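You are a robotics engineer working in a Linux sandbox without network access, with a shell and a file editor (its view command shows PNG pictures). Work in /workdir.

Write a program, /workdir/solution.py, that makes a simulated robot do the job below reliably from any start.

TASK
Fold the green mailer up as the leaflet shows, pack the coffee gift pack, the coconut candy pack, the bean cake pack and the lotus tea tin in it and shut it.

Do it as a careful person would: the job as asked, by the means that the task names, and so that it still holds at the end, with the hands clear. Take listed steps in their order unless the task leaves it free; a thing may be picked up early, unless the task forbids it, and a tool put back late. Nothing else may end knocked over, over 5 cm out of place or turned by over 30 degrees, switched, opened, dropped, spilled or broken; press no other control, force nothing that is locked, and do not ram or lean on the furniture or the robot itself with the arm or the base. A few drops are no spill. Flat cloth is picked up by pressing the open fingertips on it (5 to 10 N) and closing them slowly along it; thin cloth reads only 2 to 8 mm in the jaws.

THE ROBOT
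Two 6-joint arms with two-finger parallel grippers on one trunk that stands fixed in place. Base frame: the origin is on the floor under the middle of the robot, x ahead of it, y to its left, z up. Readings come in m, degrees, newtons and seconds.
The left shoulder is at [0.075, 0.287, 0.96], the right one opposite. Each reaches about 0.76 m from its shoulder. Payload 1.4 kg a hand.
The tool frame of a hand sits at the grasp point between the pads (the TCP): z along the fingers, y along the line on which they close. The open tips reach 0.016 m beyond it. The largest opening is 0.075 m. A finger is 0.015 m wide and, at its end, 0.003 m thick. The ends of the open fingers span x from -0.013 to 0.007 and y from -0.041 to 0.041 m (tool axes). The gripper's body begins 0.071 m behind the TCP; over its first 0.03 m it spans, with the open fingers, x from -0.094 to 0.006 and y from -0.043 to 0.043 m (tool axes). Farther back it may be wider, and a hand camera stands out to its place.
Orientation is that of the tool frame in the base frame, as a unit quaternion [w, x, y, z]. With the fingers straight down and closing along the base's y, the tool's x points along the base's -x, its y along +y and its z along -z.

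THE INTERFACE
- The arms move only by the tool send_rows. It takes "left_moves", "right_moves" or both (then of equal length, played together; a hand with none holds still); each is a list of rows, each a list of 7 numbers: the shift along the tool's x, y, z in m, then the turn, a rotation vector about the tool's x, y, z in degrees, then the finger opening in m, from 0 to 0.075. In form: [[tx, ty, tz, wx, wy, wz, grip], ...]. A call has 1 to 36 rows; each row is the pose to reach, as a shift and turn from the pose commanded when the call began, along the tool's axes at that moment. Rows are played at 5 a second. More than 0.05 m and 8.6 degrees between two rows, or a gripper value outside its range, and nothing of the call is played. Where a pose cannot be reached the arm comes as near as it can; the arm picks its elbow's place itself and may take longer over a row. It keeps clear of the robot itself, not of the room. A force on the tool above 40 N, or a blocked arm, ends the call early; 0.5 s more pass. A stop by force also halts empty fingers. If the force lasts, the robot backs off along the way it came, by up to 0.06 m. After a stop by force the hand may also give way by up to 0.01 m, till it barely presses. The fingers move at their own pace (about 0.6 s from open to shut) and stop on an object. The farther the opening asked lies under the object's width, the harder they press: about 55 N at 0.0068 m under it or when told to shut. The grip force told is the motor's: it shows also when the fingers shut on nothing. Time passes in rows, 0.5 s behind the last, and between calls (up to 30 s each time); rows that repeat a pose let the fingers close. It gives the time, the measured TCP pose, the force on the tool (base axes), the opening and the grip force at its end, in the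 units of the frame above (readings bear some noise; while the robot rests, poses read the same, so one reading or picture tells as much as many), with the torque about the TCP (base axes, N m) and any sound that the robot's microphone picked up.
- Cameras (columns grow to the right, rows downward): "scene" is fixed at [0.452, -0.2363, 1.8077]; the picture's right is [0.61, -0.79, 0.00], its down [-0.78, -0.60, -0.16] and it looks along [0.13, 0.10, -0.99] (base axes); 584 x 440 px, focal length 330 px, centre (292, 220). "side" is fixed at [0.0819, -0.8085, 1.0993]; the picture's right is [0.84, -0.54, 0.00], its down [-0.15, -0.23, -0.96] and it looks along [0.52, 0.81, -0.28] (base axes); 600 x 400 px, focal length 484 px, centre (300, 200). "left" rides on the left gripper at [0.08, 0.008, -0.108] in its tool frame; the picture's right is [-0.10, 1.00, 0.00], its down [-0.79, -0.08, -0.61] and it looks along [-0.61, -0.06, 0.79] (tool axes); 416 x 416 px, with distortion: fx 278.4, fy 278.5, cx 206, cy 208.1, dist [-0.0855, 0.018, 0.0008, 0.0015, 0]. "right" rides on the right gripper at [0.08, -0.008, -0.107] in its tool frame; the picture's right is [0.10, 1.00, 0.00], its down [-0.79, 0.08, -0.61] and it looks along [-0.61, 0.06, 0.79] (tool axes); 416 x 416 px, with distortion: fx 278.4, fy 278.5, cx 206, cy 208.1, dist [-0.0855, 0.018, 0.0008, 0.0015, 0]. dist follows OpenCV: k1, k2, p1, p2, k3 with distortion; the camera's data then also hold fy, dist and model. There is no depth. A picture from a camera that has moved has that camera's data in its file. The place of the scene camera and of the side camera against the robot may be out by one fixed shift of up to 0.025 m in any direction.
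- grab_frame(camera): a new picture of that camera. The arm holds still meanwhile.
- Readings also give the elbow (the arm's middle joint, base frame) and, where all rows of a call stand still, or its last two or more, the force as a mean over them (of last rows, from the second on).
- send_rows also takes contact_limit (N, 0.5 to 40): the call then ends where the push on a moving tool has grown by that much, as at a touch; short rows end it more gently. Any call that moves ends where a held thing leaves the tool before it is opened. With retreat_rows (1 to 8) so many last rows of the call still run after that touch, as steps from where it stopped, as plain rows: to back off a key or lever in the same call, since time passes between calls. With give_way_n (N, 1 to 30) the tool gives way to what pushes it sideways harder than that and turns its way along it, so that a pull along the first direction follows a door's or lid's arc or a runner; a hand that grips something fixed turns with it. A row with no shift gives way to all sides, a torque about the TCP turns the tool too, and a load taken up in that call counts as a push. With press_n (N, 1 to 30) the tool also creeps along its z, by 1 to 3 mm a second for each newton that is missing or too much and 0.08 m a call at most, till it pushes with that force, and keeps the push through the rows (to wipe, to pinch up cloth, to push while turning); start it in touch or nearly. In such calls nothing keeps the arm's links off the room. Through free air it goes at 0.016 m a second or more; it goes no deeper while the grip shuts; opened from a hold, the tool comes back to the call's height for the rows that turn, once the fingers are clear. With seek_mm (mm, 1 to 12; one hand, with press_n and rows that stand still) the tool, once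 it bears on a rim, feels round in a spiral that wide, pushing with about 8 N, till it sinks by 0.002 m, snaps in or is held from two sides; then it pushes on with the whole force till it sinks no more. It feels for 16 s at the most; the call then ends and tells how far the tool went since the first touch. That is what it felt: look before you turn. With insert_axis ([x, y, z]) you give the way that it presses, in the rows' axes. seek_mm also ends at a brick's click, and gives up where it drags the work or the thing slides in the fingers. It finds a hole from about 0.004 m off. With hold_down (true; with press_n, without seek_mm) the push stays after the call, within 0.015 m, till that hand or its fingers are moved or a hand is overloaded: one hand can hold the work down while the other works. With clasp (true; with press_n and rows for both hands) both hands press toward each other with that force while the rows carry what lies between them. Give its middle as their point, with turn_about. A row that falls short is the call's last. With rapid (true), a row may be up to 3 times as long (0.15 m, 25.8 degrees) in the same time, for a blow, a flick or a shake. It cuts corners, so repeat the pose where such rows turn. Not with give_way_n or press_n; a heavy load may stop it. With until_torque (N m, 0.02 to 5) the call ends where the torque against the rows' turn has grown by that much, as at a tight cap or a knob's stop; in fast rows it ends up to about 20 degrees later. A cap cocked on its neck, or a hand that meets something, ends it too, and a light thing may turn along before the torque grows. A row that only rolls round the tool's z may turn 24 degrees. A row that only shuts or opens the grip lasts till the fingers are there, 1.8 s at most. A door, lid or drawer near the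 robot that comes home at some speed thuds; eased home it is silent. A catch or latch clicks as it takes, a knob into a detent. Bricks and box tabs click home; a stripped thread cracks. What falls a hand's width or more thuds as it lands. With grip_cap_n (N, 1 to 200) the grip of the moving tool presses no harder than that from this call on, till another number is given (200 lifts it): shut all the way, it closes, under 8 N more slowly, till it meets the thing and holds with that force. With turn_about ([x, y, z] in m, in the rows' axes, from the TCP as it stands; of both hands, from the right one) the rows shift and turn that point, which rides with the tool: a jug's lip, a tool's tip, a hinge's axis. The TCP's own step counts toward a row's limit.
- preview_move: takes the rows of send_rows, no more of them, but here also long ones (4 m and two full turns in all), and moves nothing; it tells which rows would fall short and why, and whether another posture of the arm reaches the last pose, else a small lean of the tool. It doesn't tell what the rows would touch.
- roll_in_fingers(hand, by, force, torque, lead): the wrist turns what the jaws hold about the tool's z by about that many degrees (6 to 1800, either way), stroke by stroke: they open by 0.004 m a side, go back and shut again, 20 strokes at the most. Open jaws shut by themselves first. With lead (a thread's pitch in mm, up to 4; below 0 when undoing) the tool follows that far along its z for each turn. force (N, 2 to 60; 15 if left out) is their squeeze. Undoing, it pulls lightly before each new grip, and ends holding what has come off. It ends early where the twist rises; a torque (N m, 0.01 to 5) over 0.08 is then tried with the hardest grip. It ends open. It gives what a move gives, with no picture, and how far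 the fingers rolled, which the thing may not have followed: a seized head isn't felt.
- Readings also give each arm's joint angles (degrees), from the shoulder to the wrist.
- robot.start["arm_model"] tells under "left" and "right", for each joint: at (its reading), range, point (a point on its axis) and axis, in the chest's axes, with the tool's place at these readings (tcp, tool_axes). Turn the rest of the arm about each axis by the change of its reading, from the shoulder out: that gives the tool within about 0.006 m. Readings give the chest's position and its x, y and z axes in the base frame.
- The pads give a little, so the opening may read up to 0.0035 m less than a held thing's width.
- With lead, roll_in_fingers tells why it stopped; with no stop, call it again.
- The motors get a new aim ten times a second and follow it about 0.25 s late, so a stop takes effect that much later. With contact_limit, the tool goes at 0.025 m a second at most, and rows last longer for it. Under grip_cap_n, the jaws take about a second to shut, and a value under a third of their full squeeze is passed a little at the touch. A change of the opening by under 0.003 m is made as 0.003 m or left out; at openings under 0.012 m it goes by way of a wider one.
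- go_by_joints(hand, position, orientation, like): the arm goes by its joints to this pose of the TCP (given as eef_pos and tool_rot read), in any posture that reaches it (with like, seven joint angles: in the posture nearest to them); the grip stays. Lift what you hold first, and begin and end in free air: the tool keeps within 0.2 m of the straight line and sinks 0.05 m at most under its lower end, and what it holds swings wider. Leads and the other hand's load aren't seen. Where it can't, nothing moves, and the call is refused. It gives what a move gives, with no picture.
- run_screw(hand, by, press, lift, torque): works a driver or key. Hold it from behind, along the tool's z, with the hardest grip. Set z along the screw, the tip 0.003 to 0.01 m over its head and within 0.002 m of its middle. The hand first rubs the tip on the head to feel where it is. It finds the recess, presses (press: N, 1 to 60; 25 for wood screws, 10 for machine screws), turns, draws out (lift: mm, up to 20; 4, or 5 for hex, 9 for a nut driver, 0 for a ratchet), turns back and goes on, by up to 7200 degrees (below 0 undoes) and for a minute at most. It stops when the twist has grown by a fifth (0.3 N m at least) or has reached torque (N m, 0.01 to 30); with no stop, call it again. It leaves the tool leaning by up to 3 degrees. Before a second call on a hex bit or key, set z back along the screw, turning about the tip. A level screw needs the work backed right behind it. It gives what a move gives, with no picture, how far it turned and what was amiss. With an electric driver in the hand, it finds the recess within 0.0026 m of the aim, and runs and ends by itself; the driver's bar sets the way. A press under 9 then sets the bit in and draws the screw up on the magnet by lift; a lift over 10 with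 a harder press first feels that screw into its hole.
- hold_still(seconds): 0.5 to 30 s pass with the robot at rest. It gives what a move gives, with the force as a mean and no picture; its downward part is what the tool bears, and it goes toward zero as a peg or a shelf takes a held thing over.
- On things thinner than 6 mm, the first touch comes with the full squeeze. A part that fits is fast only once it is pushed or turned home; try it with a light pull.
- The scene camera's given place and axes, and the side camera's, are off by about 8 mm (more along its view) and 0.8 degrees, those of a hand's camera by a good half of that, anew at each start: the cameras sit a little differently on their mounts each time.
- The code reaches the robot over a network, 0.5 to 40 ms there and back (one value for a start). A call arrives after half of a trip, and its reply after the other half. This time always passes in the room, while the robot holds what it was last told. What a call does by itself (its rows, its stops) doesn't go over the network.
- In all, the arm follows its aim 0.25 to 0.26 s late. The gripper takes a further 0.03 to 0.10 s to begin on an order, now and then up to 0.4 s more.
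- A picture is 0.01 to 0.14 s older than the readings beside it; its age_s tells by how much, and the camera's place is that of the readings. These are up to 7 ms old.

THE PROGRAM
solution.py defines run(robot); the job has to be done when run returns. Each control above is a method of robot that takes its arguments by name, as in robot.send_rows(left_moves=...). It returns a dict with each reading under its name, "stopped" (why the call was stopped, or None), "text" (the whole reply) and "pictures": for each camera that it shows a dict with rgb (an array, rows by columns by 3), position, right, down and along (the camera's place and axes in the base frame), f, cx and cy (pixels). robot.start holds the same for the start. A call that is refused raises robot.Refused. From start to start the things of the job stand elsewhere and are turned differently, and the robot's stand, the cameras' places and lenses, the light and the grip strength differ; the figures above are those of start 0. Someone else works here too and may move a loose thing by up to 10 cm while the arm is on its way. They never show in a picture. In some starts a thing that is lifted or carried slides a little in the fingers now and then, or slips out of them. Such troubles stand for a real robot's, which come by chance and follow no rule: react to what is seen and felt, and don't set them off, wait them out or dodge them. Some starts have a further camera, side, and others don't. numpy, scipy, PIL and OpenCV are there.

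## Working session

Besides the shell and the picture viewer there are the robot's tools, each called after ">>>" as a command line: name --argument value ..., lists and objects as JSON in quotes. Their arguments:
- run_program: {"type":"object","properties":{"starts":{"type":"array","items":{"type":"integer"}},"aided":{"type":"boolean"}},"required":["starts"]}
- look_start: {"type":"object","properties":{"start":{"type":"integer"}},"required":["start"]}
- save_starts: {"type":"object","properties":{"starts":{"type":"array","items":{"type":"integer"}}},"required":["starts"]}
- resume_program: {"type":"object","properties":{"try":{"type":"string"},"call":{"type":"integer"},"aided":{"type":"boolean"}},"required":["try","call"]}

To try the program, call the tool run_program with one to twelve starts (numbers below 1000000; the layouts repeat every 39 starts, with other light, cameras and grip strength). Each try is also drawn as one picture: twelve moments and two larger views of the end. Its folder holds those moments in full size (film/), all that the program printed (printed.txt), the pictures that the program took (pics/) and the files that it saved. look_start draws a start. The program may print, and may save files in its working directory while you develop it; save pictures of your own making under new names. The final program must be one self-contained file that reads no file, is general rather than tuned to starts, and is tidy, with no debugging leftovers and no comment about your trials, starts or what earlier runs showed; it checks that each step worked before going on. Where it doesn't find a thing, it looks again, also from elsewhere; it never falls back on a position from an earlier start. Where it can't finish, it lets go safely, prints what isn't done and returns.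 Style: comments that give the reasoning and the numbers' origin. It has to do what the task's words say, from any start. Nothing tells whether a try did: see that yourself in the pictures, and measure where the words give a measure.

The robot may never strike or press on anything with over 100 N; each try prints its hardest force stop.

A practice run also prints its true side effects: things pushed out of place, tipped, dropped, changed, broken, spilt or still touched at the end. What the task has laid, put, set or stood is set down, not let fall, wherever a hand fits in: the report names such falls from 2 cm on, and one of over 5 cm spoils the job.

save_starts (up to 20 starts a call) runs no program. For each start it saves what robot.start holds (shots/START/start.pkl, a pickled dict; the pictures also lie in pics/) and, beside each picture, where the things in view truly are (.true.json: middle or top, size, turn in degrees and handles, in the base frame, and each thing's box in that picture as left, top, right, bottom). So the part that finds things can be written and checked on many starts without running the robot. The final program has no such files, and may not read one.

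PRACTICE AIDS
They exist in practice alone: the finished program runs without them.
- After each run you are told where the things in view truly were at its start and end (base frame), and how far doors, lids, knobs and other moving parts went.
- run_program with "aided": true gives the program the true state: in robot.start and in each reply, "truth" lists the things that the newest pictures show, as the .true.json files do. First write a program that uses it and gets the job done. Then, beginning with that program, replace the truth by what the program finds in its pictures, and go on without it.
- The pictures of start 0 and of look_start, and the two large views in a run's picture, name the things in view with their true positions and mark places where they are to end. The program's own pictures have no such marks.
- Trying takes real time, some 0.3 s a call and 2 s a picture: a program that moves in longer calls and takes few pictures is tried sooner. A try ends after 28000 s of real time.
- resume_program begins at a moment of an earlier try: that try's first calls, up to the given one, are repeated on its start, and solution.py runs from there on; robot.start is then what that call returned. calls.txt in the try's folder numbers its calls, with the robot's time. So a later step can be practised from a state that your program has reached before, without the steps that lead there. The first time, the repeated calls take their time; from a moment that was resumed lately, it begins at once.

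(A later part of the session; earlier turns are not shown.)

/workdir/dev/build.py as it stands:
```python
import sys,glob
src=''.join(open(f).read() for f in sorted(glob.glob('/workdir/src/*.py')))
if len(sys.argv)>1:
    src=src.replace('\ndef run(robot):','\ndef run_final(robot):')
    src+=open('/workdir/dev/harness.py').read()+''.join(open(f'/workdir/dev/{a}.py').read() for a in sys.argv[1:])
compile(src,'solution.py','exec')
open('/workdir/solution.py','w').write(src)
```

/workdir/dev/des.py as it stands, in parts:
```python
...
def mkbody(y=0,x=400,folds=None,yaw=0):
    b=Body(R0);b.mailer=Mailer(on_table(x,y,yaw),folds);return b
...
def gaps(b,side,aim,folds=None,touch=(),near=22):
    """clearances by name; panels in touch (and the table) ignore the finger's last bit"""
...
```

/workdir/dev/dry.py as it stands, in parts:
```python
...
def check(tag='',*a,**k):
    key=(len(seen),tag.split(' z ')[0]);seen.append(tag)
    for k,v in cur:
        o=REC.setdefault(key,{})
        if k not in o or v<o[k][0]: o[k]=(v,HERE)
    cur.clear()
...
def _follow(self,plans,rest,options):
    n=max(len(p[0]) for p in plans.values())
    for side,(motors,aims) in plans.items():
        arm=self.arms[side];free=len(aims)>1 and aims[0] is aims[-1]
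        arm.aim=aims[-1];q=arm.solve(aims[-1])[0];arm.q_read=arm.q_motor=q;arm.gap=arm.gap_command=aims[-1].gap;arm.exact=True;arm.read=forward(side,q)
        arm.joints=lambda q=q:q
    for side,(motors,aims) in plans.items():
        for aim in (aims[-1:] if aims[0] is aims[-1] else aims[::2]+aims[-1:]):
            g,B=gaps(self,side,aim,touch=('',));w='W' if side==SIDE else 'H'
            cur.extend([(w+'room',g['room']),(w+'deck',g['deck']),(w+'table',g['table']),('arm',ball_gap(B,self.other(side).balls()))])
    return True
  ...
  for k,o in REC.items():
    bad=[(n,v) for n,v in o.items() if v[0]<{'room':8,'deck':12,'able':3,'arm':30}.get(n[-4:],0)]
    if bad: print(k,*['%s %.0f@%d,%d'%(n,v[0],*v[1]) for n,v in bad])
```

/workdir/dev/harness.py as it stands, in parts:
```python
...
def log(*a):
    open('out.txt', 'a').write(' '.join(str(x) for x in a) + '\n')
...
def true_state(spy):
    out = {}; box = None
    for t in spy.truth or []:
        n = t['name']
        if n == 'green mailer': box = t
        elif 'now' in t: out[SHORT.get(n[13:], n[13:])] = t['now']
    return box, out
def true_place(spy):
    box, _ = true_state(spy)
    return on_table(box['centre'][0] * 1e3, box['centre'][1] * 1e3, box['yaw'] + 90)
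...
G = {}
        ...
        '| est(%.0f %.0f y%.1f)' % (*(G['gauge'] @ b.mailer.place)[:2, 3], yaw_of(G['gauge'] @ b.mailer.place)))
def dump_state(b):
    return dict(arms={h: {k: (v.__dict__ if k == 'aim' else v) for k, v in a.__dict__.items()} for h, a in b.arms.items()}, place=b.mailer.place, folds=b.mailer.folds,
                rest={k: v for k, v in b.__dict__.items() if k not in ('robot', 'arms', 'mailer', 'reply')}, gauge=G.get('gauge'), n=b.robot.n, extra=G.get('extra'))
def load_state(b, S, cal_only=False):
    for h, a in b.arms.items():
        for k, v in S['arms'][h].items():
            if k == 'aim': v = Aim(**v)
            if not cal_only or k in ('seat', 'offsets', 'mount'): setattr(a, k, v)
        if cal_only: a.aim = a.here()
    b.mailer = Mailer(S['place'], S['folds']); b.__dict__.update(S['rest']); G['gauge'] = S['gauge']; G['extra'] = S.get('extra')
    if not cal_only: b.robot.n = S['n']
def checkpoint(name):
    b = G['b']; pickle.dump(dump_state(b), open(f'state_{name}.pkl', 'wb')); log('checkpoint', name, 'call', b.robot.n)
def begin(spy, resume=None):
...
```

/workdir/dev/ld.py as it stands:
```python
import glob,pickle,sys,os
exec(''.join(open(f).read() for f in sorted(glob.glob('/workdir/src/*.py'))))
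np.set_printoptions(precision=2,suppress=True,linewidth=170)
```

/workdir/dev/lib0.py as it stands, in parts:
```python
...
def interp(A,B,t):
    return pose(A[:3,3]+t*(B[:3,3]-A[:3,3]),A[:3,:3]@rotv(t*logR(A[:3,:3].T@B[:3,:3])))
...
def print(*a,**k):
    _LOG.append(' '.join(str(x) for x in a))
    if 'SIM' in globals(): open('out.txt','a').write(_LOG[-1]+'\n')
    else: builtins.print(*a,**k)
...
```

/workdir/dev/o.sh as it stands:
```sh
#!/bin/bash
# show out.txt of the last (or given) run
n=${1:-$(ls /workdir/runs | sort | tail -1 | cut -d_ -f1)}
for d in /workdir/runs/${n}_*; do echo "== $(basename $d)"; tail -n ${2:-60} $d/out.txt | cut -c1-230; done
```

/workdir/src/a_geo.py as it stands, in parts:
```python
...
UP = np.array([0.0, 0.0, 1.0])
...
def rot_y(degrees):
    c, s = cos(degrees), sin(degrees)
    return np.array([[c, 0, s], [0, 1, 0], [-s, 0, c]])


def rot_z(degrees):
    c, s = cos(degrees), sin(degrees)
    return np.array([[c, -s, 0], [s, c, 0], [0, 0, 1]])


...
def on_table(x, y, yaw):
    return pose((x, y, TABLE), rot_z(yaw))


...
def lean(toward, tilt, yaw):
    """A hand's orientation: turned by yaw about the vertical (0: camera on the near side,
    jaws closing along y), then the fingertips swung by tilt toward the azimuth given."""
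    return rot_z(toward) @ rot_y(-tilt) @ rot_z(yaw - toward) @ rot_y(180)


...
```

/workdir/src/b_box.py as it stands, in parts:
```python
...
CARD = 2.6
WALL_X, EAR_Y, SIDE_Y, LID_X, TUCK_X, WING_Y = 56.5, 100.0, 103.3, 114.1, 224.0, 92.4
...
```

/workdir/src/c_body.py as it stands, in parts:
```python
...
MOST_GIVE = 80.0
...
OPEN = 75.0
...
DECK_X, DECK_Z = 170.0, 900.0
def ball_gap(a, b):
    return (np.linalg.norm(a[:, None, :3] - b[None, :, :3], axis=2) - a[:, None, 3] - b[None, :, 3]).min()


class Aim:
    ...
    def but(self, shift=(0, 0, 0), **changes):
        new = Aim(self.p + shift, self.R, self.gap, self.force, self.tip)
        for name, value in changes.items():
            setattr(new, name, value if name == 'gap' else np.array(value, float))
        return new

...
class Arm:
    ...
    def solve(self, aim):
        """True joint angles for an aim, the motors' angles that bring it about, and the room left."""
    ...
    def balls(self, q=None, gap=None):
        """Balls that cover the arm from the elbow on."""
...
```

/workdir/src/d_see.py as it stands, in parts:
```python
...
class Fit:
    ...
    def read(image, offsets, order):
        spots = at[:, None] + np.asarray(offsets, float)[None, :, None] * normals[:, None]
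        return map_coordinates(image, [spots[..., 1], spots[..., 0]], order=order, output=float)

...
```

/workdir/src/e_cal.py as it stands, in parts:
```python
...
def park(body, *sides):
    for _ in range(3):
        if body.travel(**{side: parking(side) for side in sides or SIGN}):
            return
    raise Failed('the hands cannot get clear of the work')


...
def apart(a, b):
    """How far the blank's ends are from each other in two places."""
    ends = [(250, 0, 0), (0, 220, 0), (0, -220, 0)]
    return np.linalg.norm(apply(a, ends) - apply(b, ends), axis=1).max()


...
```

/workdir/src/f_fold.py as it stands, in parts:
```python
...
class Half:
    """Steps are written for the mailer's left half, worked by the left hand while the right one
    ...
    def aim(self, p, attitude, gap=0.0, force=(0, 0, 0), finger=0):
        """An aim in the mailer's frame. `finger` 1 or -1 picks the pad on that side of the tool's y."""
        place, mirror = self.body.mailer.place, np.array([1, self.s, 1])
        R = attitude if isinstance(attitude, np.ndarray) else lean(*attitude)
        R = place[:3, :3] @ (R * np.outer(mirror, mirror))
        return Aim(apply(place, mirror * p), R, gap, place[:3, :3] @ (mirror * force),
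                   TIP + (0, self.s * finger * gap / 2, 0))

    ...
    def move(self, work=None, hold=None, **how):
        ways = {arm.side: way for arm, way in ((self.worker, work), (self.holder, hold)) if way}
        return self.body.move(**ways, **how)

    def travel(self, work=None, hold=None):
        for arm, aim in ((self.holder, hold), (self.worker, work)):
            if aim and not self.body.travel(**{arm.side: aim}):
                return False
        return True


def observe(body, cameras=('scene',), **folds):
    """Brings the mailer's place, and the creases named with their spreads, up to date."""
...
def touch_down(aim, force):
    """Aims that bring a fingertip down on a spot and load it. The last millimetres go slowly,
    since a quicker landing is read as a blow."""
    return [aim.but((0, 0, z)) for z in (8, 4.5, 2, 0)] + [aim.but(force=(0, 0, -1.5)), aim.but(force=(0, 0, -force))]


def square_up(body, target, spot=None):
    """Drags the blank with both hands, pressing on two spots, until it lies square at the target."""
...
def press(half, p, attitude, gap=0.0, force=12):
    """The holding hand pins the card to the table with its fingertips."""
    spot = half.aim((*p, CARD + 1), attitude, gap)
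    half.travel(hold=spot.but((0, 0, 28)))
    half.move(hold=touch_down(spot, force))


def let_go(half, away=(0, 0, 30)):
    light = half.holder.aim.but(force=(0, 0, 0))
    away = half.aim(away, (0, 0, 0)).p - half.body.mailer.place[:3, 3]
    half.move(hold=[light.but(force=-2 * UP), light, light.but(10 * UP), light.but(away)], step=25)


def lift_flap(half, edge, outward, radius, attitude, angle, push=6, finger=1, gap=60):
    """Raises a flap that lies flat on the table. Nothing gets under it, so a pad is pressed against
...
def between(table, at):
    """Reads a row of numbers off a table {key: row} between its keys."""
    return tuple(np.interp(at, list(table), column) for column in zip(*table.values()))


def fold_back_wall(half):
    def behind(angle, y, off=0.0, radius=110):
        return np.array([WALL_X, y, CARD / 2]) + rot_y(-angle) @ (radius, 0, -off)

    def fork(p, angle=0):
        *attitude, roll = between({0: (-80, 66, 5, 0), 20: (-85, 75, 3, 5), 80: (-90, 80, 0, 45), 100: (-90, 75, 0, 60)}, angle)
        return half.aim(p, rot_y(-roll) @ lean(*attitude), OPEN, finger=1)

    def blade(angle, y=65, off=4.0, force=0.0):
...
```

```bash
cd /workdir && dev/o.sh
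```

```text
== 038_start17
   !! 52 right hand out of reach, appro row 5 (row 5: the arm would meet the other arm; short by 0.003 m and 1.0 degrees)
   !! 53 stopped stopped in row 6 (left hand): the arm was blocked; the commanded pose is now the measured one
   !! 54 right hand out of reach, appro row 1 (row 1: the arm would meet the other arm; short by 0.028 m and 6.0 degrees)
   !! 55 right hand out of reach, appro row 1 (row 1: the arm would meet the other arm; short by 0.034 m and 6.0 degrees)
   !! 56 right hand out of reach, appro row 1 (row 1: the arm would meet the other arm; short by 0.026 m and 5.0 degrees)
   !! 58 right hand out of reach, appro row 1 (row 1: the arm would meet the other arm; short by 0.018 m and 3.0 degrees)
   !! 59 right hand out of reach, appro row 1 (row 1: the arm would meet the other arm; short by 0.017 m and 3.0 degrees)
   !! 60 right hand out of reach, appro row 1 (row 1: the arm would meet the other arm; short by 0.015 m and 2.0 degrees)
   !! 62 right hand out of reach, appro row 1 (row 1: the arm would meet the other arm; short by 0.013 m and 2.0 degrees)
   !! 63 right hand out of reach, appro row 1 (row 1: the arm would meet the other arm; short by 0.012 m and 2.0 degrees)
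   !! 64 left hand out of reach, approa row 1 (row 1: the arm would meet the other arm; short by 0.027 m and 4.0 degrees)
   !! 64 right hand out of reach, appro row 1 (row 1: the arm would meet the other arm; short by 0.004 m and 0.0 degrees)
   !! 65 left hand out of reach, approa row 1 (row 1: the arm would meet the other arm; short by 0.025 m and 4.0 degrees)
right 6 9 0 0.6 1.5 low 0.2 pen -0.6 5:0 r-1.5 10:1 r-1.5 15:1 r-1.6 [0.1] 20:1 r-1.6 26:1 r-1.6 32:1 r-1.6 [0.1] 38:1 r-1.7 44:1 r-1.7 rest None  box(471 -124 0 y-2 t0)
   !! 81 left hand out of reach, approa row 5 (row 5: the arm would meet the other arm; short by 0.005 m and 1.0 degrees)
right 6 16 0 0.6 1.5 low 0.8 pen -0.4 5:3 r-0.3 10:68 r-23.6 rest None  box(477 -113 1 y-3 t0)
   !! 91 right hand out of reach, appro row 3 (row 3: the arm would meet the other arm; short by 0.007 m and 1.0 degrees)
   !! 92 left hand out of reach, approa row 1 (row 1: the arm would meet the other arm; short by 0.042 m and 6.0 degrees)
   !! 92 right hand out of reach, appro row 1 (row 1: the arm would meet the other arm; short by 0.008 m and 1.0 degrees)
   !! 93 right hand out of reach, appro row 1 (row 1: the arm would meet the other arm; short by 0.023 m and 5.0 degrees)
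   !! 94 right hand out of reach, appro row 1 (row 1: the arm would meet the other arm; short by 0.025 m and 5.0 degrees)
   !! 95 right hand out of reach, appro row 1 (row 1: the arm would meet the other arm; short by 0.016 m and 3.0 degrees)
   !! 97 right hand out of reach, appro row 1 (row 1: the arm would meet the other arm; short by 0.015 m and 3.0 degrees)
   !! 98 right hand out of reach, appro row 1 (row 1: the arm would meet the other arm; short by 0.013 m and 2.0 degrees)
   !! 99 right hand out of reach, appro row 1 (row 1: the arm would meet the other arm; short by 0.012 m and 1.0 degrees)
   !! 101 right hand out of reach, appro row 1 (row 1: the arm would meet the other arm; short by 0.011 m and 1.0 degrees)
   !! 102 right hand out of reach, appro row 1 (row 1: the arm would meet the other arm; short by 0.01 m and 1.0 degrees)
   !! 103 stopped stopped in row 7 (left hand): the arm was blocked; the commanded pose is now the measured one
right 4 9 0 0.6 1.5 low 0.0 pen -7.7 5:-0 r-0.1 10:-0 r-0.1 15:-0 r-0.1 [0.7] 20:-0 r-0.1 26:-0 r-0.1 32:-0 r-0.1 [0.7] 38:-0 r-0.0 44:-0 r-0.0 rest None  box(477 -113 0 y-3 t0)
   !! 114 right hand out of reach, appro row 4 (row 4: the arm would meet the other arm; short by 0.004 m and 0.0 degrees)
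   !! 115 stopped stopped in row 2 (left hand): the arm was blocked (arm near the other arm); the commanded pose is now the measured one
   !! 116 left hand out of reach, approa row 1 (row 1: the arm would meet the other arm; short by 0.01 m and 2.0 degrees)
   !! 116 right hand out of reach, appro row 1 (row 1: the arm would meet the other arm; short by 0.011 m and 2.0 degrees)
   !! 117 right hand out of reach, appro row 1 (row 1: the arm would meet the other arm; short by 0.023 m and 4.0 degrees)
   !! 118 right hand out of reach, appro row 1 (row 1: the arm would meet the other arm; short by 0.029 m and 6.0 degrees)
   !! 119 right hand out of reach, appro row 1 (row 1: the arm would meet the other arm; short by 0.025 m and 5.0 degrees)
   !! 121 right hand out of reach, appro row 1 (row 1: the arm would meet the other arm; short by 0.021 m and 4.0 degrees)
   !! 122 right hand out of reach, appro row 1 (row 1: the arm would meet the other arm; short by 0.019 m and 3.0 degrees)
   !! 123 right hand out of reach, appro row 1 (row 1: the arm would meet the other arm; short by 0.016 m and 3.0 degrees)
   !! 125 right hand out of reach, appro row 1 (row 1: the arm would meet the other arm; short by 0.015 m and 2.0 degrees)
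   !! 126 right hand out of reach, appro row 1 (row 1: the arm would meet the other arm; short by 0.013 m and 2.0 degrees)
   !! 127 left hand out of reach, approa row 1 (row 1: the arm would meet the other arm; short by 0.012 m and 2.0 degrees)
   !! 128 left hand out of reach, approa row 1 (row 1: the arm would meet the other arm; short by 0.024 m and 3.0 degrees)
right 8 6 0 0.7 1.5 low 3.8 pen -7.6 5:-1 r+0.1 10:-1 r+0.1 15:-1 r+0.0 [0.7] 20:-1 r+0.0 26:-1 r+0.0 32:-1 r+0.0 [0.7] 38:-1 r+0.0 44:-1 r+0.0 rest None  box(485 -74 1 y-4 t0)
140  197s slid | l[  5 184  31] r[   5 -196   29] |  box(458 -156 0 y0 t0) | est(457 -154 y0.6)
146  203s slid | l[ 10 189  31] r[  12 -186   30] |  box(459 -139 0 y-1 t0) | est(458 -138 y-0.4)
right 6 25 0 0.6 1.5 low 1.5 pen -0.7 5:45 r-24.0 rest 1.0 front=1 box(459 -139 0 y-1 t0)
end: calls 159 pics 22 clock 233.3 real 166
```

```bash
cd /workdir
cat > dev/d2.py <<'E'
exec(open('/workdir/dev/des.py').read())
def behind(angle, y, off=0.0, radius=110): return np.array([WALL_X, y, CARD / 2]) + rot_y(-angle) @ (radius, 0, -off)
for X in(370,398):
 for a in(0,30,50,70,90,110,130,150):
  row=[]
  for t in(-20,-10,0,10,20,30):
    o={}
    for y in(-140,-60,20):
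        b=mkbody(y,X,{'back':a});H=Half(b,'left');lag=24 if a==0 else 10 if a==30 else 0
        w=H.aim(behind(a,75),rot_y(-a)@rot_z(-t)@lean(-90,90-lag,0),75 if a<50 else 3,finger=1);g,B=gaps(b,'left',w,touch=('lid','wing'),near=90)
        o['r']=min(o.get('r',99),g['room']);o['t']=min(o.get('t',99),g['table'],g['deck']);o['p']=min(o.get('p',99),g['tuck'],g['left back ear'],g['left wing'])
    row.append('%4.0f%4.0f%4.0f'%(o['r'],o['t'],o['p']))
  print(X,'%3d'%a,' |'.join(row))
E
python3 dev/d2.py
```

```text
370   0   32   7  18 |  26   7  19 |  12   7  21 | -22   7  20 | -70   7  11 |-126   7   5
370  30   -2  26  18 |  16  34  18 |  10  45  22 |  11  57  19 |  -5  70  10 | -38  82   3
370  50  -41 -33  14 | -33 -18  16 |   1  -1  21 |   5  18  19 |  -8  39   9 | -19  60   0
370  70  -61 -37  14 | -53 -19  16 |   1   2  21 |   7  26  19 |  16  52   9 |  25  78   0
370  90  -81 -39  14 | -75 -19  16 |  -4   3  21 |   9  29  19 |  19  56   9 |  29  84   0
370 110  -82 -38  14 | -96 -20  16 | -16   1  21 |  11  25  19 |  22  51   9 |  34  77   0
370 130  -85 -40  14 | -66 -20  16 | -32  -3  21 |  -8  17  19 |   5  21   9 |  12  22   0
370 150  -94 -66  14 | -57 -33  16 | -46  -9  21 | -35 -13  19 | -37 -35   9 | -40 -38   0
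398   0   32   7  18 |  18   7  19 |  -8   7  21 | -49   7  20 |-100   7  11 |-158   7   5
398  30    4  26  18 |  15  34  18 |  10  45  22 |  11  57  19 | -28  70  10 | -67  82   3
398  50  -35 -33  14 | -26 -18  16 |   1  -1  21 |  -3  18  19 | -26  39   9 | -46  59   0
398  70  -55 -37  14 | -48 -19  16 |   1   2  21 |   7  26  19 |  16  52   9 |  25  78   0
398  90  -75 -39  14 | -69 -19  16 |   2   3  21 |   9  29  19 |  19  56   9 |  29  84   0
398 110  -88 -38  14 | -93 -20  16 | -10   1  21 |  11  25  19 |  22  51   9 |  34  77   0
398 130  -82 -41  14 | -71 -20  16 | -25  -3  21 |  -1  17  19 |  12  37   9 |  19  45   0
398 150  -94 -67  14 | -53 -31  16 | -38  -9  21 | -27   4  19 | -26  -8   9 | -28 -27   0
```

```bash
cd /workdir && python3 - <<'E'
s=open('src/f_fold.py').read()
a=s.index('def fold_back_wall')
s=s[:a]+'''def fork(half, angle, gap, finger=1, radius=110, y=75, force=(0, 0), at=None):
    """The working hand round the lid from its side. Finger 1 is the one behind the lid; the
    force is given along the lid and across it."""
    roll, rise = between({0: (-24, -10), 20: (5, -6), 50: (35, 5), 70: (62, 15), 85: (85, 20), 115: (115, 22),
                          140: (110, 25)}, angle)
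    lag = np.interp(angle, (0, 20), (24, 12)) * (angle < 20)
    R = rot_y(-max(roll, 0)) @ rot_z(-rise) @ lean(-90, np.interp(angle, (0, 20, 50, 80), (66, 75, 82, 90)), 0)
    lid = rot_y(-angle)
    p = np.array([WALL_X, y, CARD / 2]) + lid @ (radius, 0, -finger * CARD / 2)
    return half.aim(p if at is None else at, R, gap, lid @ (force[0], 0, force[1]), finger)


def fold_back_wall(half):
    press(half, (180, -40), (25, 35, 20), force=9)
    lift_flap(half, (180, 140), (0, 1), 140 - WING_Y, (-15, 30, 0), 42)
    let_go(half)
    check('wing')
    press(half, (-10, -30), (30, 38, 60), force=10)
    half.travel(fork(half, 0, OPEN, at=(178, 160, 30)))
    half.move([fork(half, 0, OPEN, at=(178, y, z)) for y, z in ((155, 9), (150, 5.5), (145, 3.5))], step=12)
    half.move([fork(half, 0, OPEN, at=p) for p in ((178, 110, 3.5), (172, 75, 5))], step=6)
    check('under')
    half.move([fork(half, a, np.interp(a, (20, 80), (OPEN, 20))) for a in range(5, 91, 5)], step=15)
    check('raised')
    half.move([fork(half, 90, 0, force=(0, 1))], rest=2)
    half.move([fork(half, 90, 0, force=(-4, 1))])
    let_go(half, (-20, -40, 50))
    park(half.body, half.holder.side)
    check('pinched')
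    half.move([fork(half, a, 0, force=(-4, 1)) for a in range(95, 121, 5)], step=15)
    check('120')
    half.move([fork(half, 122, 25, force=(0, 1))] + [fork(half, a, 40 if a < 130 else OPEN, radius=230 - a, force=(-0.5, 1)) for a in range(125, 141, 5)], step=10)
    check('over')


def press_back_wall(half):
    def on(angle, force=0.0, off=0.0):
        p = np.array([WALL_X, -30, CARD / 2 + 2]) + rot_y(-angle) @ (46, 0, -CARD / 2 - off)
        return half.aim(p, rot_y(12) @ lean(90, 25, 70), 0, rot_y(-angle - 15) @ (0, 0, force))
    half.body.mailer.folds['back'] = 135
    half.travel(hold=on(130, 0, 25))
    half.move(hold=[on(130, 0, 5), on(135, 2)], step=6)
    for a, f in ((140, 4), (145, 7), (150, 10), (155, 13), (160, 17)):
        half.move(hold=[on(a, f)], step=3, rest=1)
        check('press %d %d' % (a, f))
    half.move(hold=[on(145), on(130, 0, 5), on(130, 0, 30)], step=8)
    park(half.body, half.holder.side)
    check('pressed')


def ease_back(half):
    half.move([fork(half, a, 40, radius=90 + (140 - a) / 4) for a in range(135, 59, -5)], step=15)
    check('eased')


def fold_front_wall(half):
    """`half` has the hand that is round the lid as its holder."""
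    other = Half(half.body, half.holder.side)

    def behind(angle, radial=0.0, push=2.0, off=0.0):
        """The near pad on the wall's edge, its tip a little lower; past 115 degrees the tip is on the face."""
        forward, y, depth = between({10: (20, 25, 20), 25: (15, 25, 18), 45: (0, 35, 14), 75: (-25, 55, 10), 130: (-25, 55, 9),
                                     160: (-10, 55, 9)}, angle)
        along, inward = rot_y(angle) @ (-1, 0, 0), rot_y(angle) @ UP
        down = rot_y(min(-forward, 25) + max(0, angle - 115)) @ -UP
        p = np.array([-WALL_X, y, CARD / 2]) + (LID_X - WALL_X) * along - (CARD / 2 + off) * inward + depth * down
        p[2] += np.interp(angle, (115, 150), (0, 4))
        return half.aim(p, rot_y(-forward) @ lean(-90, 38, -90), 30, push * inward - radial * along, finger=-1)

    prop = half.aim((-105, 25, 7), rot_y(-20) @ lean(-90, 38, -90), 30, finger=-1)
    half.travel(prop.but(-25 * half.body.mailer.place[:3, 0] + 10 * UP))
    for k in (60, 50, 40, 30):
        other.move([fork(other, a, 40, -1, radius=90 + a / 3) for a in (k + 5, k)], step=8)
        check('tip %d' % k)
    half.move([prop], step=10)
    check('prop')
    other.move([fork(other, a, 40, -1, radius=100) for a in range(35, 76, 5)], step=8)
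    check('landed')
    other.move([fork(other, 75, 40, -1, radius=130, y=170)], step=15)
    check('left')
    half.body.mailer.folds['back'] = 75
    spot = half.aim((0, -15, CARD + 1), (50, 50, 0))
    half.travel(hold=spot.but((0, 0, 35)))
    half.move(hold=[spot.but((0, 0, 15))] + touch_down(spot, 8))
    check('held')
    for k in (40, 55, 75):
        half.move([behind(a, 2 + a / 30) for a in range(k - 10 - 5 * (k == 75), k + 1, 5)], step=6)
        check('up %d' % k)
    let_go(half, (0, -25, 45))
    park(half.body, half.holder.side)
    check('alone')
    for k in (95,115,135):
        half.move([behind(a, 5) for a in range(k-15, k+1, 5)], step=6)
        check('over %d'%k)
    for a,f in((140,4),(145,7),(150,10),(155,13),(160,16)):
        half.move([behind(a, f/2, f)], step=3, rest=1);check('press %d %d'%(a,f))
    half.move([behind(150, 0, 0)] + [behind(a, 0, 0, 4) for a in range(140, 64, -10)], step=12)
    half.move([half.worker.aim.but((-10, 0, 30))])
    check('front')
'''
s=s.replace("""    lag = np.interp(angle, (0, 20), (24, 12)) * (angle < 20)
""","").replace("rot_y(-max(roll, 0))","rot_y(-roll)").replace("0: (-24, -10)","0: (0, -10)")
open('src/f_fold.py','w').write(s)
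d=open('dev/dry.py').read()
d=d.replace("w='W' if side==SIDE else 'H'","w='W' if side==SIDE else 'H';C=self.arms[side].balls(self.arms[side].solve(aim)[1],aim.gap);O=self.other(side);cur.append(('cmdarm',ball_gap(C,O.balls(O.solve(O.aim)[1],O.gap))+10));cur.append((w+'cmddeck',(np.hypot(np.maximum(C[:,0]-DECK_X,0),np.maximum(C[:,2]-DECK_Z,0))-C[:,3]).min()+5))").replace("'arm':30}","'arm':30,'darm':30}")
open('dev/dry.py','w').write(d)
E
X=390 python3 dev/dry.py "fold_back_wall(H);press_back_wall(H);ease_back(H);fold_front_wall(Half(b,'right'))" "{}" "(-140,-60,20)"
```

```text
(0, 'edge') cmdarm 29@382,-140 Wroom 0@398,-140
(1, 'lifted') cmdarm 27@382,-140 Wroom -5@398,-140
(2, 'wing') Wroom -5@398,-140
(3, 'under') Wroom -4@398,20
(4, 'raised') Wroom 7@398,20
(15, 'tip 60') ROUTE -99@382,-140 Hroom 4@382,-140 Hdeck 6@382,-140
(16, 'tip 50') Wroom 7@398,20
(17, 'tip 40') Wroom 7@398,20
(19, 'prop') Hroom 7@382,-140
(20, 'landed') Wroom 7@398,20
(21, 'left') Wroom -29@398,20
```

```bash
cd /workdir && python3 - <<'E'
s=open('src/f_fold.py').read()
s=s.replace("(-15, 30, 0), 42)","(-13, 35, 0), 42)")
s=s.replace("half.travel(prop.but(-25 * half.body.mailer.place[:3, 0] + 10 * UP))","half.travel(half.aim((-126, 25, 15), rot_y(-5) @ lean(-90, 38, -90), 30, finger=-1))")
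s=s.replace("radius=130, y=170)","radius=100, y=160)")
open('src/f_fold.py','w').write(s)
E
X=385 python3 dev/dry.py "fold_back_wall(H);press_back_wall(H);ease_back(H);fold_front_wall(Half(b,'right'))" "{}" "(-135,-60,0)"
cat > dev/x4.py <<'E'
def experiment(spy):
    b=begin(spy,'/workdir/runs/029_start17/state_square.pkl')
    H=half=Half(b,'left')
    square_up(b,on_table(385,-130,0));park(b);observe(b);checkpoint('slid')
    G['cams']='scene'
    fold_back_wall(H);checkpoint('over')
    press_back_wall(H);ease_back(H);checkpoint('eased');G['cams']='scene side'
    fold_front_wall(Half(b,'right'));checkpoint('front')
E
python3 dev/build.py x4
```

```text
(0, 'edge') cmdarm 29@377,-135
(1, 'lifted') cmdarm 27@377,-135
(3, 'under') Wroom 6@393,0
(4, 'raised') Wroom 8@393,0
(15, 'tip 60') ROUTE -99@393,-135
(16, 'tip 50') Wroom 8@393,0
(20, 'landed') Wroom 8@393,0
(21, 'left') Wroom -1@393,0
```

```bash
cd /workdir && python3 - <<'E'
s=open('src/f_fold.py').read()
s=s.replace("    check('eased')","    half.body.mailer.folds['back'] = 75\n    check('eased')")
s=s.replace("other.move([fork(other, 75, 40, -1, radius=100, y=160)]","other.move([fork(other, 78, 40, -1, radius=95, y=155)]")
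open('src/f_fold.py','w').write(s)
E
X=385 python3 dev/dry.py "fold_back_wall(H);press_back_wall(H);ease_back(H);fold_front_wall(Half(b,'right'))" "{}" "(-135,0)"; python3 dev/build.py x4
```

```text
(0, 'edge') cmdarm 29@377,-135
(1, 'lifted') cmdarm 27@377,-135
(3, 'under') Wroom 6@393,0
(4, 'raised') Wroom 8@393,0
(16, 'tip 50') Wroom 8@393,0
(20, 'landed') Wroom 8@393,0
```

>>> resume_program --try "029_start17" --call 33 --aided true

```text
start 17: the program ran to its end; ended at 181 s after 120 calls; force stops 0; side effects: none; picture: runs/039_start17/film.png
truly, at the start (base frame, m): green mailer middle [0.363, -0.196, 0.721], turned -57.0 degrees; coffee gift pack middle [0.345, 0.175, 0.731], turned -81.0 degrees; green mailer inside top [0.366, -0.194, 0.723], turned -57.0 degrees; coconut candy pack middle [0.327, -0.423, 0.729], turned -106.0 degrees; bean cake pack middle [0.475, 0.179, 0.729], turned -120.0 degrees; lotus tea tin middle [0.443, -0.467, 0.73], turned 9.0 degrees; green mailer left inner wall middle [0.255, -0.032, 0.721], turned to 0.0 degrees (shut 90.0, open 0.0); green mailer left wall top middle [0.272, -0.058, 0.721], turned to 0.0 degrees (shut 90.0, open 0.0); green mailer left outer wall middle [0.29, -0.086, 0.721], turned to -0.0 degrees (shut 90.0, open 0.0); green mailer left back ear middle [0.365, -0.046, 0.721], turned to 0.0 degrees (shut 90.0, open 0.0); green mailer right front ear middle [0.361, -0.347, 0.721], turned to -0.0 degrees (shut 90.0, open 0.0); green mailer front wall middle [0.292, -0.243, 0.721], turned to 0.0 degrees (shut 90.0, open 0.0); green mailer left front ear middle [0.224, -0.138, 0.721], turned to -0.0 degrees (shut 90.0, open 0.0); green mailer right outer wall middle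 [0.436, -0.307, 0.721], turned to -0.0 degrees (shut 90.0, open 0.0); green mailer left lid wing middle [0.443, -0.008, 0.721], turned to 0.0 degrees (shut 90.0, open 0.0); green mailer right wall top middle [0.453, -0.334, 0.721], turned to 0.0 degrees (shut 90.0, open 0.0)
truly, at the end (base frame, m): green mailer middle [0.345, -0.153, 0.721], turned -54.0 degrees; coffee gift pack middle [0.345, 0.175, 0.731], turned -81.0 degrees; green mailer inside top [0.348, -0.15, 0.723], turned -54.0 degrees; coconut candy pack middle [0.327, -0.423, 0.729], turned -106.0 degrees; bean cake pack middle [0.475, 0.179, 0.729], turned -120.0 degrees; lotus tea tin middle [0.443, -0.467, 0.73], turned 9.0 degrees; green mailer front wall middle [0.276, -0.203, 0.722], turned to 0.8 degrees (shut 90.0, open 0.0); green mailer right front ear middle [0.351, -0.303, 0.722], turned to 0.6 degrees (shut 90.0, open 0.0); green mailer right outer wall middle [0.423, -0.26, 0.722], turned to 0.3 degrees (shut 90.0, open 0.0); green mailer back wall middle [0.414, -0.103, 0.729], turned to 14.8 degrees (shut 90.0, open 0.0); green mailer left front ear middle [0.204, -0.101, 0.722], turned to 1.2 degrees (shut 90.0, open 0.0); green mailer right wall top middle [0.442, -0.286, 0.722], turned to -0.2 degrees (shut 90.0, open 0.0); green mailer left outer wall middle [0.267, -0.046, 0.722], turned to 0.6 degrees (shut 90.0, open 0.0); green mailer right back ear middle [0.486, -0.205, 0.729], turned to 1.2 degrees (shut 90.0, open 0.0); green mailer right inner wall middle [0.461, -0.312, 0.722], turned to -0.1 degrees (shut 90.0, open 0.0); green mailer left wall top middle [0.248, -0.02, 0.722], turned to 0.1 degrees (shut 90.0, open 0.0)
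truly, parts that move: green mailer left inner wall turns from 90 (shut) to 0 (open) degrees: 0 at the start, -1.4 to 0 on the way, -0.1 at the end; green mailer left wall top turns from 90 (shut) to 0 (open) degrees: 0 at the start, -1.4 to 0.1 on the way, 0.1 at the end; green mailer left outer wall turns from 90 (shut) to 0 (open) degrees: -0 at the start, -0.4 to 4.6 on the way, 0.6 at the end; green mailer left back ear turns from 90 (shut) to 0 (open) degrees: 0 at the start, -11.5 to 3.5 on the way, 1.4 at the end; green mailer right front ear turns from 90 (shut) to 0 (open) degrees: -0 at the start, -0 to 1.5 on the way, 0.6 at the end; green mailer front wall turns from 90 (shut) to 0 (open) degrees: 0 at the start, -0.8 to 5.1 on the way, 0.8 at the end; green mailer left front ear turns from 90 (shut) to 0 (open) degrees: -0 at the start, -1.4 to 3.6 on the way, 1.2 at the end; green mailer right outer wall turns from 90 (shut) to 0 (open) degrees: -0 at the start, -0 to 12.2 on the way, 0.3 at the end
```

```bash
cd /workdir && dev/o.sh
```

```text
== 039_start17
 39   50s slid | l[69 75 28] r[ 64 -75  29] |  box(389 -138 0 y1 t0) | est(388 -138 y1.6)
checkpoint slid call 41
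 47   70s edge z 4.1 out -2.5 | l[177 138   5] r[183 -39   7] |  box(390 -139 1 y1 t0) | est(388 -138 y1.6)
 49   73s lifted | l[178 129  30] r[183 -40   7] | lw=30 box(390 -139 1 y0 t0) | est(388 -138 y1.6)
 52   76s wing | l[179 155  43] r[180 -39  35] | lw=10 box(390 -139 1 y0 t0) | est(388 -138 y1.6)
 58   88s under | l[178  82   3] r[ -7 -28   8] | lw=22 back=3 box(393 -138 0 y0 t0) | est(388 -138 y1.6)
 60   93s raised | l[ 68  81 106] r[ -7 -28   8] | lw=12 back=84 lid=6 box(393 -139 0 y0 t0) | est(388 -138 y1.6)
 65  102s pinched | l[ 61  79 107] | lw=4 lid=4 back=87 box(393 -139 1 y1 t0) | est(388 -138 y1.6)
 67  103s 120 | l[ 11  77 101] | lid=8 back=107 box(385 -144 0 y3 t0) | est(388 -138 y1.6)
 69  106s over | l[-11  75  61] | lbe=-6 lw=12 back=61 lid=3 box(303 -195 0 y29 t0) | est(388 -138 y1.6)
checkpoint over call 69
 73  113s press 140 4 | l[-34  90  31] r[ 86 -49  49] | rw=-2 lw=23 lbe=-7 lid=62 back=29 ro=3 box(311 -202 26 y47 t24) | est(388 -138 y1.6)
 75  114s press 145 7 | l[-35  91  30] r[ 85 -48  42] | rw=-4 lw=20 lbe=-11 rbe=2 lid=66 back=22 ro=4 tf=2 box(309 -205 26 y49 t23) | est(388 -138 y1.6)
 77  115s press 150 10 | l[-36  90  29] r[ 86 -46  41] | rw=-9 lw=20 lbe=-12 rbe=2 lid=66 back=22 ro=4 tf=3 box(309 -206 27 y49 t23) | est(388 -138 y1.6)
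 79  116s press 155 13 | l[-32  90  32] r[ 44 -54  10] | rbe=12 rw=-1 lw=20 back=9 lid=41 ro=12 tf=1 box(298 -238 31 y55 t15) | est(388 -138 y1.6)
 81  117s press 160 17 | l[-30  90  34] r[ 34 -54   7] | rbe=9 lw=20 rw=-1 back=13 lid=47 ro=10 tf=1 box(294 -229 30 y52 t16) | est(388 -138 y1.6)
 84  124s pressed | l[-23  84  42] | lw=20 lid=32 back=25 lt=-1 li=-1 rw=-1 lfe=-1 box(316 -234 7 y52 t6) | est(388 -138 y1.6)
 86  129s eased | l[112  75  97] | lid=32 lw=20 rw=-1 back=32 rbe=1 rfe=2 front=-1 box(334 -240 7 y46 t7) | est(388 -138 y1.6)
checkpoint eased call 86
 90  136s tip 60 | l[110  75  97] r[-127  -25   14] | lfe=-1 li=-1 back=32 front=-1 lid=32 lw=20 box(334 -240 7 y46 t7) | est(388 -138 y1.6)
 93  138s tip 50 | l[124  74  84] r[-127  -25   14] | lfe=-1 li=-1 back=32 front=-1 lw=20 lid=32 box(334 -240 7 y46 t7) | est(388 -138 y1.6)
 96  139s tip 40 | l[134  74  69] r[-127  -25   14] | li=-1 back=32 front=-1 lw=20 lid=32 rw=-1 box(334 -240 7 y46 t7) | est(388 -138 y1.6)
 99  140s tip 30 | l[143  75  53] r[-127  -25   14] | li=-1 back=32 front=-1 lw=20 lid=32 rw=-1 box(334 -240 7 y46 t7) | est(388 -138 y1.6)
102  142s prop | l[143  75  53] r[-107  -22    9] | lo=5 lbe=2 lfe=4 back=32 front=2 lw=20 lid=32 box(348 -242 9 y41 t5) | est(388 -138 y1.6)
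105  146s landed | l[80 76 97] r[-107  -21    8] | lo=5 lbe=2 lfe=4 lid=32 back=32 front=2 lw=20 box(348 -242 9 y41 t5) | est(388 -138 y1.6)
108  148s left | l[ 74 155  93] r[-107  -21    8] | lo=5 lbe=2 lfe=4 back=32 front=2 lw=20 lid=32 box(348 -242 9 y41 t5) | est(388 -138 y1.6)
112  156s held | l[ 3  9 10] r[-107  -21    9] | lo=3 lbe=4 lw=16 lid=26 lfe=1 front=5 box(348 -242 7 y41 t3) | est(388 -138 y1.6)
115  157s up 40 | l[ 2 10  8] r[-62 -31  30] | lbe=2 lw=16 back=11 lid=26 lo=1 front=1 lfe=1 box(349 -241 12 y41 t11) | est(388 -138 y1.6)
118  158s up 55 | l[ 2 10  8] r[-56 -44  34] | lbe=2 lw=16 back=11 lid=26 lo=1 front=1 lfe=1 box(349 -241 12 y41 t11) | est(388 -138 y1.6)
121  160s up 75 | l[ 2 10  8] r[-45 -59  34] | lbe=2 lw=16 back=11 lid=26 front=1 lo=1 rbe=1 box(349 -241 12 y41 t11) | est(388 -138 y1.6)
125  167s alone | r[-45 -59  34] | front=1 back=15 rbe=1 lid=25 rw=-1 box(346 -153 0 y36 t0) | est(388 -138 y1.6)
128  168s over 95 | r[-36 -62  33] | front=1 rbe=1 back=15 rw=-1 lid=25 box(346 -153 0 y36 t0) | est(388 -138 y1.6)
131  170s over 115 | r[-33 -64  29] | front=1 rbe=1 back=15 rw=-1 lid=25 box(346 -153 0 y36 t0) | est(388 -138 y1.6)
134  171s over 135 | r[-36 -64  24] | front=1 rbe=1 back=15 rw=-1 lid=25 box(346 -153 0 y36 t0) | est(388 -138 y1.6)
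137  172s press 140 4 | r[ -7 -61  23] | rbe=1 back=15 front=1 rw=-1 lid=25 box(346 -153 0 y36 t0) | est(388 -138 y1.6)
140  174s press 145 7 | r[ -1 -65  14] | rbe=1 back=15 front=1 rw=-1 lid=25 box(346 -153 0 y36 t0) | est(388 -138 y1.6)
143  175s press 150 10 | r[ -1 -65  13] | rbe=1 back=15 front=1 rw=-1 lid=25 box(346 -153 0 y36 t0) | est(388 -138 y1.6)
146  176s press 155 13 | r[ -1 -64  11] | rbe=1 back=15 front=1 rw=-1 lid=25 box(346 -153 0 y36 t0) | est(388 -138 y1.6)
149  177s press 160 16 | r[  0 -64  11] | rbe=1 back=15 front=1 rw=-1 lid=25 box(346 -153 0 y36 t0) | est(388 -138 y1.6)
153  181s front | r[-95 -52  73] | front=1 back=15 lfe=1 rbe=1 box(345 -153 0 y36 t0) | est(388 -138 y1.6)
checkpoint front call 153
end: calls 153 pics 59 clock 181.2 real 155
```

```bash
cd /workdir
python3 - <<'E'
s=open('dev/harness.py').read()
s=s.replace("def dump_state(b):","""    if tag in G.get('cp', ()): checkpoint(tag.replace(' ', '_'))
    if G.get('guard') and true_state(spy)[0] and apart(true_place(spy), G['gauge'] @ b.mailer.place) > G['guard']: log('GUARD'); raise SystemExit
def dump_state(b):""")
s=s.replace("if not cal_only or k in ('seat', 'offsets', 'mount'): setattr(a, k, v)","if not cal_only or k in ('seat', 'offsets', 'mount'): setattr(a, k, v)")
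open('dev/harness.py','w').write(s)
s=open('src/f_fold.py').read()
a=s.index("    half.move([fork(half, 90, 0, force=(0, 1))], rest=2)");b=s.index("def press_back_wall")
s=s[:a]+'''

def over_back(half):
    half.move([fork(half, 90, 0, force=(1, 0))], rest=4, options={'grip_cap_n': 12})
    half.move([fork(half, 90, 0, force=(1, 8))])
    let_go(half, (-20, -40, 50))
    park(half.body, half.holder.side)
    check('pinched')
    for k in (105, 120, 135, 145):
        half.move([fork(half, a, 0, force=between({90: (1, 8), 105: (0.3, 7), 120: (0, 4), 135: (0, 2.5)}, a)) for a in range(k - 10 + 5 * (k == 145), k + 1, 5)], step=15)
        check('%d gap %.1f' % (k, half.worker.gap))
    check('over')


'''+s[b:]
s=s.replace("lid @ (force[0], 0, force[1]), finger)","(-force[0], 0, -force[1]), finger)").replace("force is given along the lid and across it","force is given toward the robot and downward").replace("140: (110, 25)","140: (120, 25)")
s=s.replace("""    half.move(hold=[on(130, 0, 5), on(135, 2)], step=6)
""","""    half.move(hold=[on(130, 0, 5), on(138, 2)], step=6)
    half.move([fork(half, 140, OPEN)], rest=2)
    check('opened')
""")
open('src/f_fold.py','w').write(s)
E
cat > dev/x4.py <<'E'
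def experiment(spy):
    b=begin(spy,'/workdir/runs/039_start17/state_slid.pkl')
    H=half=Half(b,'left')
    G.update(cams='scene',cp=('raised','over','eased'),guard=70)
    fold_back_wall(H);over_back(H)
    press_back_wall(H);ease_back(H);G['cams']='scene side'
    fold_front_wall(Half(b,'right'));checkpoint('front')
E
python3 dev/build.py x4
```

```text
(no output)
```

>>> resume_program --try "039_start17" --call 41 --aided true

```text
start 17: the program ran to its end; ended at 115 s after 39 calls; force stops 0; side effects: gift box back is still touched; gift box left dust is still touched; picture: runs/040_start17/film.png
truly, at the start (base frame, m): green mailer middle [0.363, -0.196, 0.721], turned -57.0 degrees; coffee gift pack middle [0.345, 0.175, 0.731], turned -81.0 degrees; green mailer inside top [0.366, -0.194, 0.723], turned -57.0 degrees; coconut candy pack middle [0.327, -0.423, 0.729], turned -106.0 degrees; bean cake pack middle [0.475, 0.179, 0.729], turned -120.0 degrees; lotus tea tin middle [0.443, -0.467, 0.73], turned 9.0 degrees; green mailer left inner wall middle [0.255, -0.032, 0.721], turned to 0.0 degrees (shut 90.0, open 0.0); green mailer left wall top middle [0.272, -0.058, 0.721], turned to 0.0 degrees (shut 90.0, open 0.0); green mailer left outer wall middle [0.29, -0.086, 0.721], turned to -0.0 degrees (shut 90.0, open 0.0); green mailer left back ear middle [0.365, -0.046, 0.721], turned to 0.0 degrees (shut 90.0, open 0.0); green mailer right front ear middle [0.361, -0.347, 0.721], turned to -0.0 degrees (shut 90.0, open 0.0); green mailer front wall middle [0.292, -0.243, 0.721], turned to 0.0 degrees (shut 90.0, open 0.0); green mailer left front ear middle [0.224, -0.138, 0.721], turned to -0.0 degrees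 (shut 90.0, open 0.0); green mailer right outer wall middle [0.436, -0.307, 0.721], turned to -0.0 degrees (shut 90.0, open 0.0); green mailer left lid wing middle [0.443, -0.008, 0.721], turned to 0.0 degrees (shut 90.0, open 0.0); green mailer right wall top middle [0.453, -0.334, 0.721], turned to 0.0 degrees (shut 90.0, open 0.0)
truly, at the end (base frame, m): green mailer middle [0.336, -0.153, 0.721], turned -78.0 degrees; coffee gift pack middle [0.345, 0.175, 0.731], turned -81.0 degrees; green mailer inside top [0.34, -0.152, 0.723], turned -78.0 degrees; coconut candy pack middle [0.327, -0.423, 0.729], turned -106.0 degrees; bean cake pack middle [0.475, 0.179, 0.729], turned -120.0 degrees; lotus tea tin middle [0.443, -0.467, 0.73], turned 9.0 degrees; green mailer back wall middle [0.385, -0.142, 0.75], turned to 102.6 degrees (shut 90.0, open 0.0); green mailer left lid wing middle [0.338, -0.037, 0.831], turned to 10.2 degrees (shut 90.0, open 0.0); green mailer left back ear middle [0.359, -0.02, 0.748], turned to 0.1 degrees (shut 90.0, open 0.0); green mailer left outer wall middle [0.308, -0.023, 0.722], turned to 0.0 degrees (shut 90.0, open 0.0); green mailer lid middle [0.366, -0.146, 0.831], turned to 1.7 degrees (shut 90.0, open 0.0); green mailer right back ear middle [0.412, -0.264, 0.748], turned to 0.3 degrees (shut 90.0, open 0.0); green mailer left wall top middle [0.301, 0.008, 0.722], turned to 0.0 degrees (shut 90.0, open 0.0); green mailer right lid wing middle [0.39, -0.257, 0.832], turned to 0.1 degrees (shut 90.0, open 0.0); green mailer left inner wall middle [0.294, 0.039, 0.722], turned to 0.0 degrees (shut 90.0, open 0.0); green mailer right outer wall middle [0.365, -0.282, 0.721], turned to 0.0 degrees (shut 90.0, open 0.0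)
truly, parts that move: green mailer left inner wall turns from 90 (shut) to 0 (open) degrees: 0 at the start, 0 to 0 on the way, 0 at the end; green mailer left wall top turns from 90 (shut) to 0 (open) degrees: 0 at the start, 0 to 0 on the way, 0 at the end; green mailer left outer wall turns from 90 (shut) to 0 (open) degrees: -0 at the start, -0 to 0.1 on the way, 0 at the end; green mailer left back ear turns from 90 (shut) to 0 (open) degrees: 0 at the start, 0 to 0.1 on the way, 0.1 at the end; green mailer right front ear turns from 90 (shut) to 0 (open) degrees: -0 at the start, -0 to -0 on the way, 0 at the end; green mailer front wall turns from 90 (shut) to 0 (open) degrees: 0 at the start, 0 to 0.3 on the way, 0.3 at the end; green mailer left front ear turns from 90 (shut) to 0 (open) degrees: -0 at the start, -0 to 0.1 on the way, 0.1 at the end; green mailer right outer wall turns from 90 (shut) to 0 (open) degrees: -0 at the start, -0 to 0.1 on the way, 0 at the end
```

```bash
cd /workdir && dev/o.sh
```

```text
== 040_start17
 47   70s edge z 4.3 out -3.2 | l[178 137   6] r[181 -40   7] | lw=1 box(390 -139 1 y0 t0) | est(388 -138 y1.6)
 49   73s lifted | l[179 130  28] r[182 -40   7] | lw=30 box(390 -139 1 y0 t0) | est(388 -138 y1.6)
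 52   76s wing | l[179 155  41] r[180 -39  34] | lw=9 box(391 -139 1 y0 t0) | est(388 -138 y1.6)
 58   88s under | l[178  82   3] r[ -8 -28   8] | lw=22 back=3 box(393 -139 0 y0 t0) | est(388 -138 y1.6)
 60   93s raised | l[ 68  81 108] r[ -7 -28   8] | lw=11 back=84 lid=6 box(393 -139 0 y0 t0) | est(388 -138 y1.6)
checkpoint raised call 60
 65  103s pinched | l[ 61  76 111] | lw=4 lid=4 back=86 box(393 -139 0 y0 t0) | est(388 -138 y1.6)
 67  104s 105 gap 2.9 | l[ 35  78 108] | lw=5 lid=5 back=101 box(393 -139 0 y0 t0) | est(388 -138 y1.6)
 69  105s 120 gap 2.9 | l[ 11  78 100] | lw=4 lid=4 back=114 box(391 -140 0 y1 t0) | est(388 -138 y1.6)
 71  106s 135 gap 2.9 | l[-5 74 93] | lw=4 lid=2 back=122 box(388 -144 0 y2 t0) | est(388 -138 y1.6)
 73  107s 145 gap 2.9 | l[-14  71  88] | lw=4 lid=-1 back=128 box(388 -146 0 y3 t0) | est(388 -138 y1.6)
 74  107s over | l[-14  71  88] | lw=4 lid=-1 back=128 box(388 -146 0 y3 t0) | est(388 -138 y1.6)
checkpoint over call 74
 78  114s opened | l[-21  73  82] r[ 25 -32  34] | lw=8 back=116 lid=2 box(360 -148 1 y8 t0) | est(388 -138 y1.6)
 80  115s press 140 4 | l[-21  73  81] r[ 10 -34  26] | back=103 lw=10 lid=2 box(336 -153 0 y12 t0) | est(388 -138 y1.6)
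GUARD
end: calls 80 pics 13 clock 115.3 real 79
```

```bash
cd /workdir && cat > dev/d2.py <<'E'
exec(open('/workdir/dev/des.py').read())
def behind(angle, y, off=0.0, radius=110): return np.array([WALL_X, y, CARD / 2]) + rot_y(-angle) @ (radius, 0, -off)
for a in(130,145):
  for t in(10,25,40):
    row=[]
    for y in(-135,0):
        b=mkbody(y,385,{'back':a});H=Half(b,'left')
        w=H.aim(behind(a,75),rot_y(-a)@rot_z(-t)@lean(-90,90,0),3,finger=1);g,B=gaps(b,'left',w,touch=('lid','wing'),near=90)
        row+=[np.degrees(H.worker.solve(w)[0]),'r%.0f t%.0f d%.0f'%(g['room'],g['table'],g['deck'])]
    print(a,t,*row)
E
python3 dev/d2.py
```

```text
130 10 [-36.  51. 138. -88.  47.  48.] r-1 t17 d55 [-12.  47. 151. -85.  70.  61.] r3 t17 d46
130 25 [-43.  39. 141. -68.  29.  53.] r19 t48 d39 [-19.  33. 157. -69.  50.  66.] r18 t48 d33
130 40 [-50.  32. 138. -49.  11.  53.] r37 t81 d46 [-29.  22. 158. -55.  29.  65.] r17 t81 d40
145 10 [ -40.   62.  139. -104.   41.   59.] r-16 t7 d25 [ -14.   64.  153. -111.   67.   69.] r-24 t7 d11
145 25 [-49.  53. 144. -92.  20.  62.] r-4 t31 d-1 [ -23.   57.  161. -108.   45.   71.] r-21 t31 d-18
145 40 [-57.  45. 144. -76.  -1.  60.] r11 t55 d-19 [ -35.   49.  165. -100.   19.   69.] r-13 t55 d-37
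```

```bash
cd /workdir && python3 - <<'E'
s=open('src/f_fold.py').read()
s=s.replace("""115: (115, 22),
                          140: (120, 25)""","""115: (115, 24),
                          135: (135, 30)""")
s=s.replace(", rest=4, options={'grip_cap_n': 12})",", rest=2)")
a=s.index("    for k in (105, 120, 135, 145):");b=s.index("    check('over')")
s=s[:a]+'''    for k in (105, 120, 135):
        half.move([fork(half, a, 0, force=between({90: (1, 8), 105: (0.5, 7), 120: (0, 5), 135: (0, 4)}, a)) for a in range(k - 10, k + 1, 5)], step=15, rest=k // 135)
        check('%d gap %.1f' % (k, half.worker.gap))
'''+s[b:]
a=s.index("    half.move([fork(half, a, 40, radius=90 + (140");b=s.index("    half.body.mailer.folds['back'] = 75\n    check('eased')")
s=s[:a]+'''    half.move([fork(half, a, 0, force=(0, 4)) for a in range(130, 69, -10)] + [fork(half, 70, 0)], step=15)
    half.move([fork(half, 70, 30, 0)], rest=1)
'''+s[b:]
s=s.replace("radius=90 + a / 3","radius=105 + a / 4")
open('src/f_fold.py','w').write(s)
E
cat > dev/x4.py <<'E'
def experiment(spy):
    b=begin(spy,'/workdir/runs/040_start17/state_raised.pkl')
    H=half=Half(b,'left')
    G.update(cams='scene',cp=('over','eased','held','up 75'),guard=70)
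    over_back(H);ease_back(H);G['cams']='scene side'
    fold_front_wall(Half(b,'right'));checkpoint('front')
E
X=385 python3 dev/dry.py "fold_back_wall(H);over_back(H);ease_back(H);fold_front_wall(Half(b,'right'))" "{}" "(-135,0)"; python3 dev/build.py x4
```

```text
(0, 'edge') cmdarm 29@377,-135
(1, 'lifted') cmdarm 27@377,-135
(3, 'under') Wroom 6@393,0
(4, 'raised') Wroom 8@393,0
(8, '135 gap 0.0') Wcmddeck -2@377,0 Wroom 7@377,0 Wdeck -4@377,0
(12, 'tip 50') Wroom 7@393,0
(16, 'landed') Wroom 8@393,0
```

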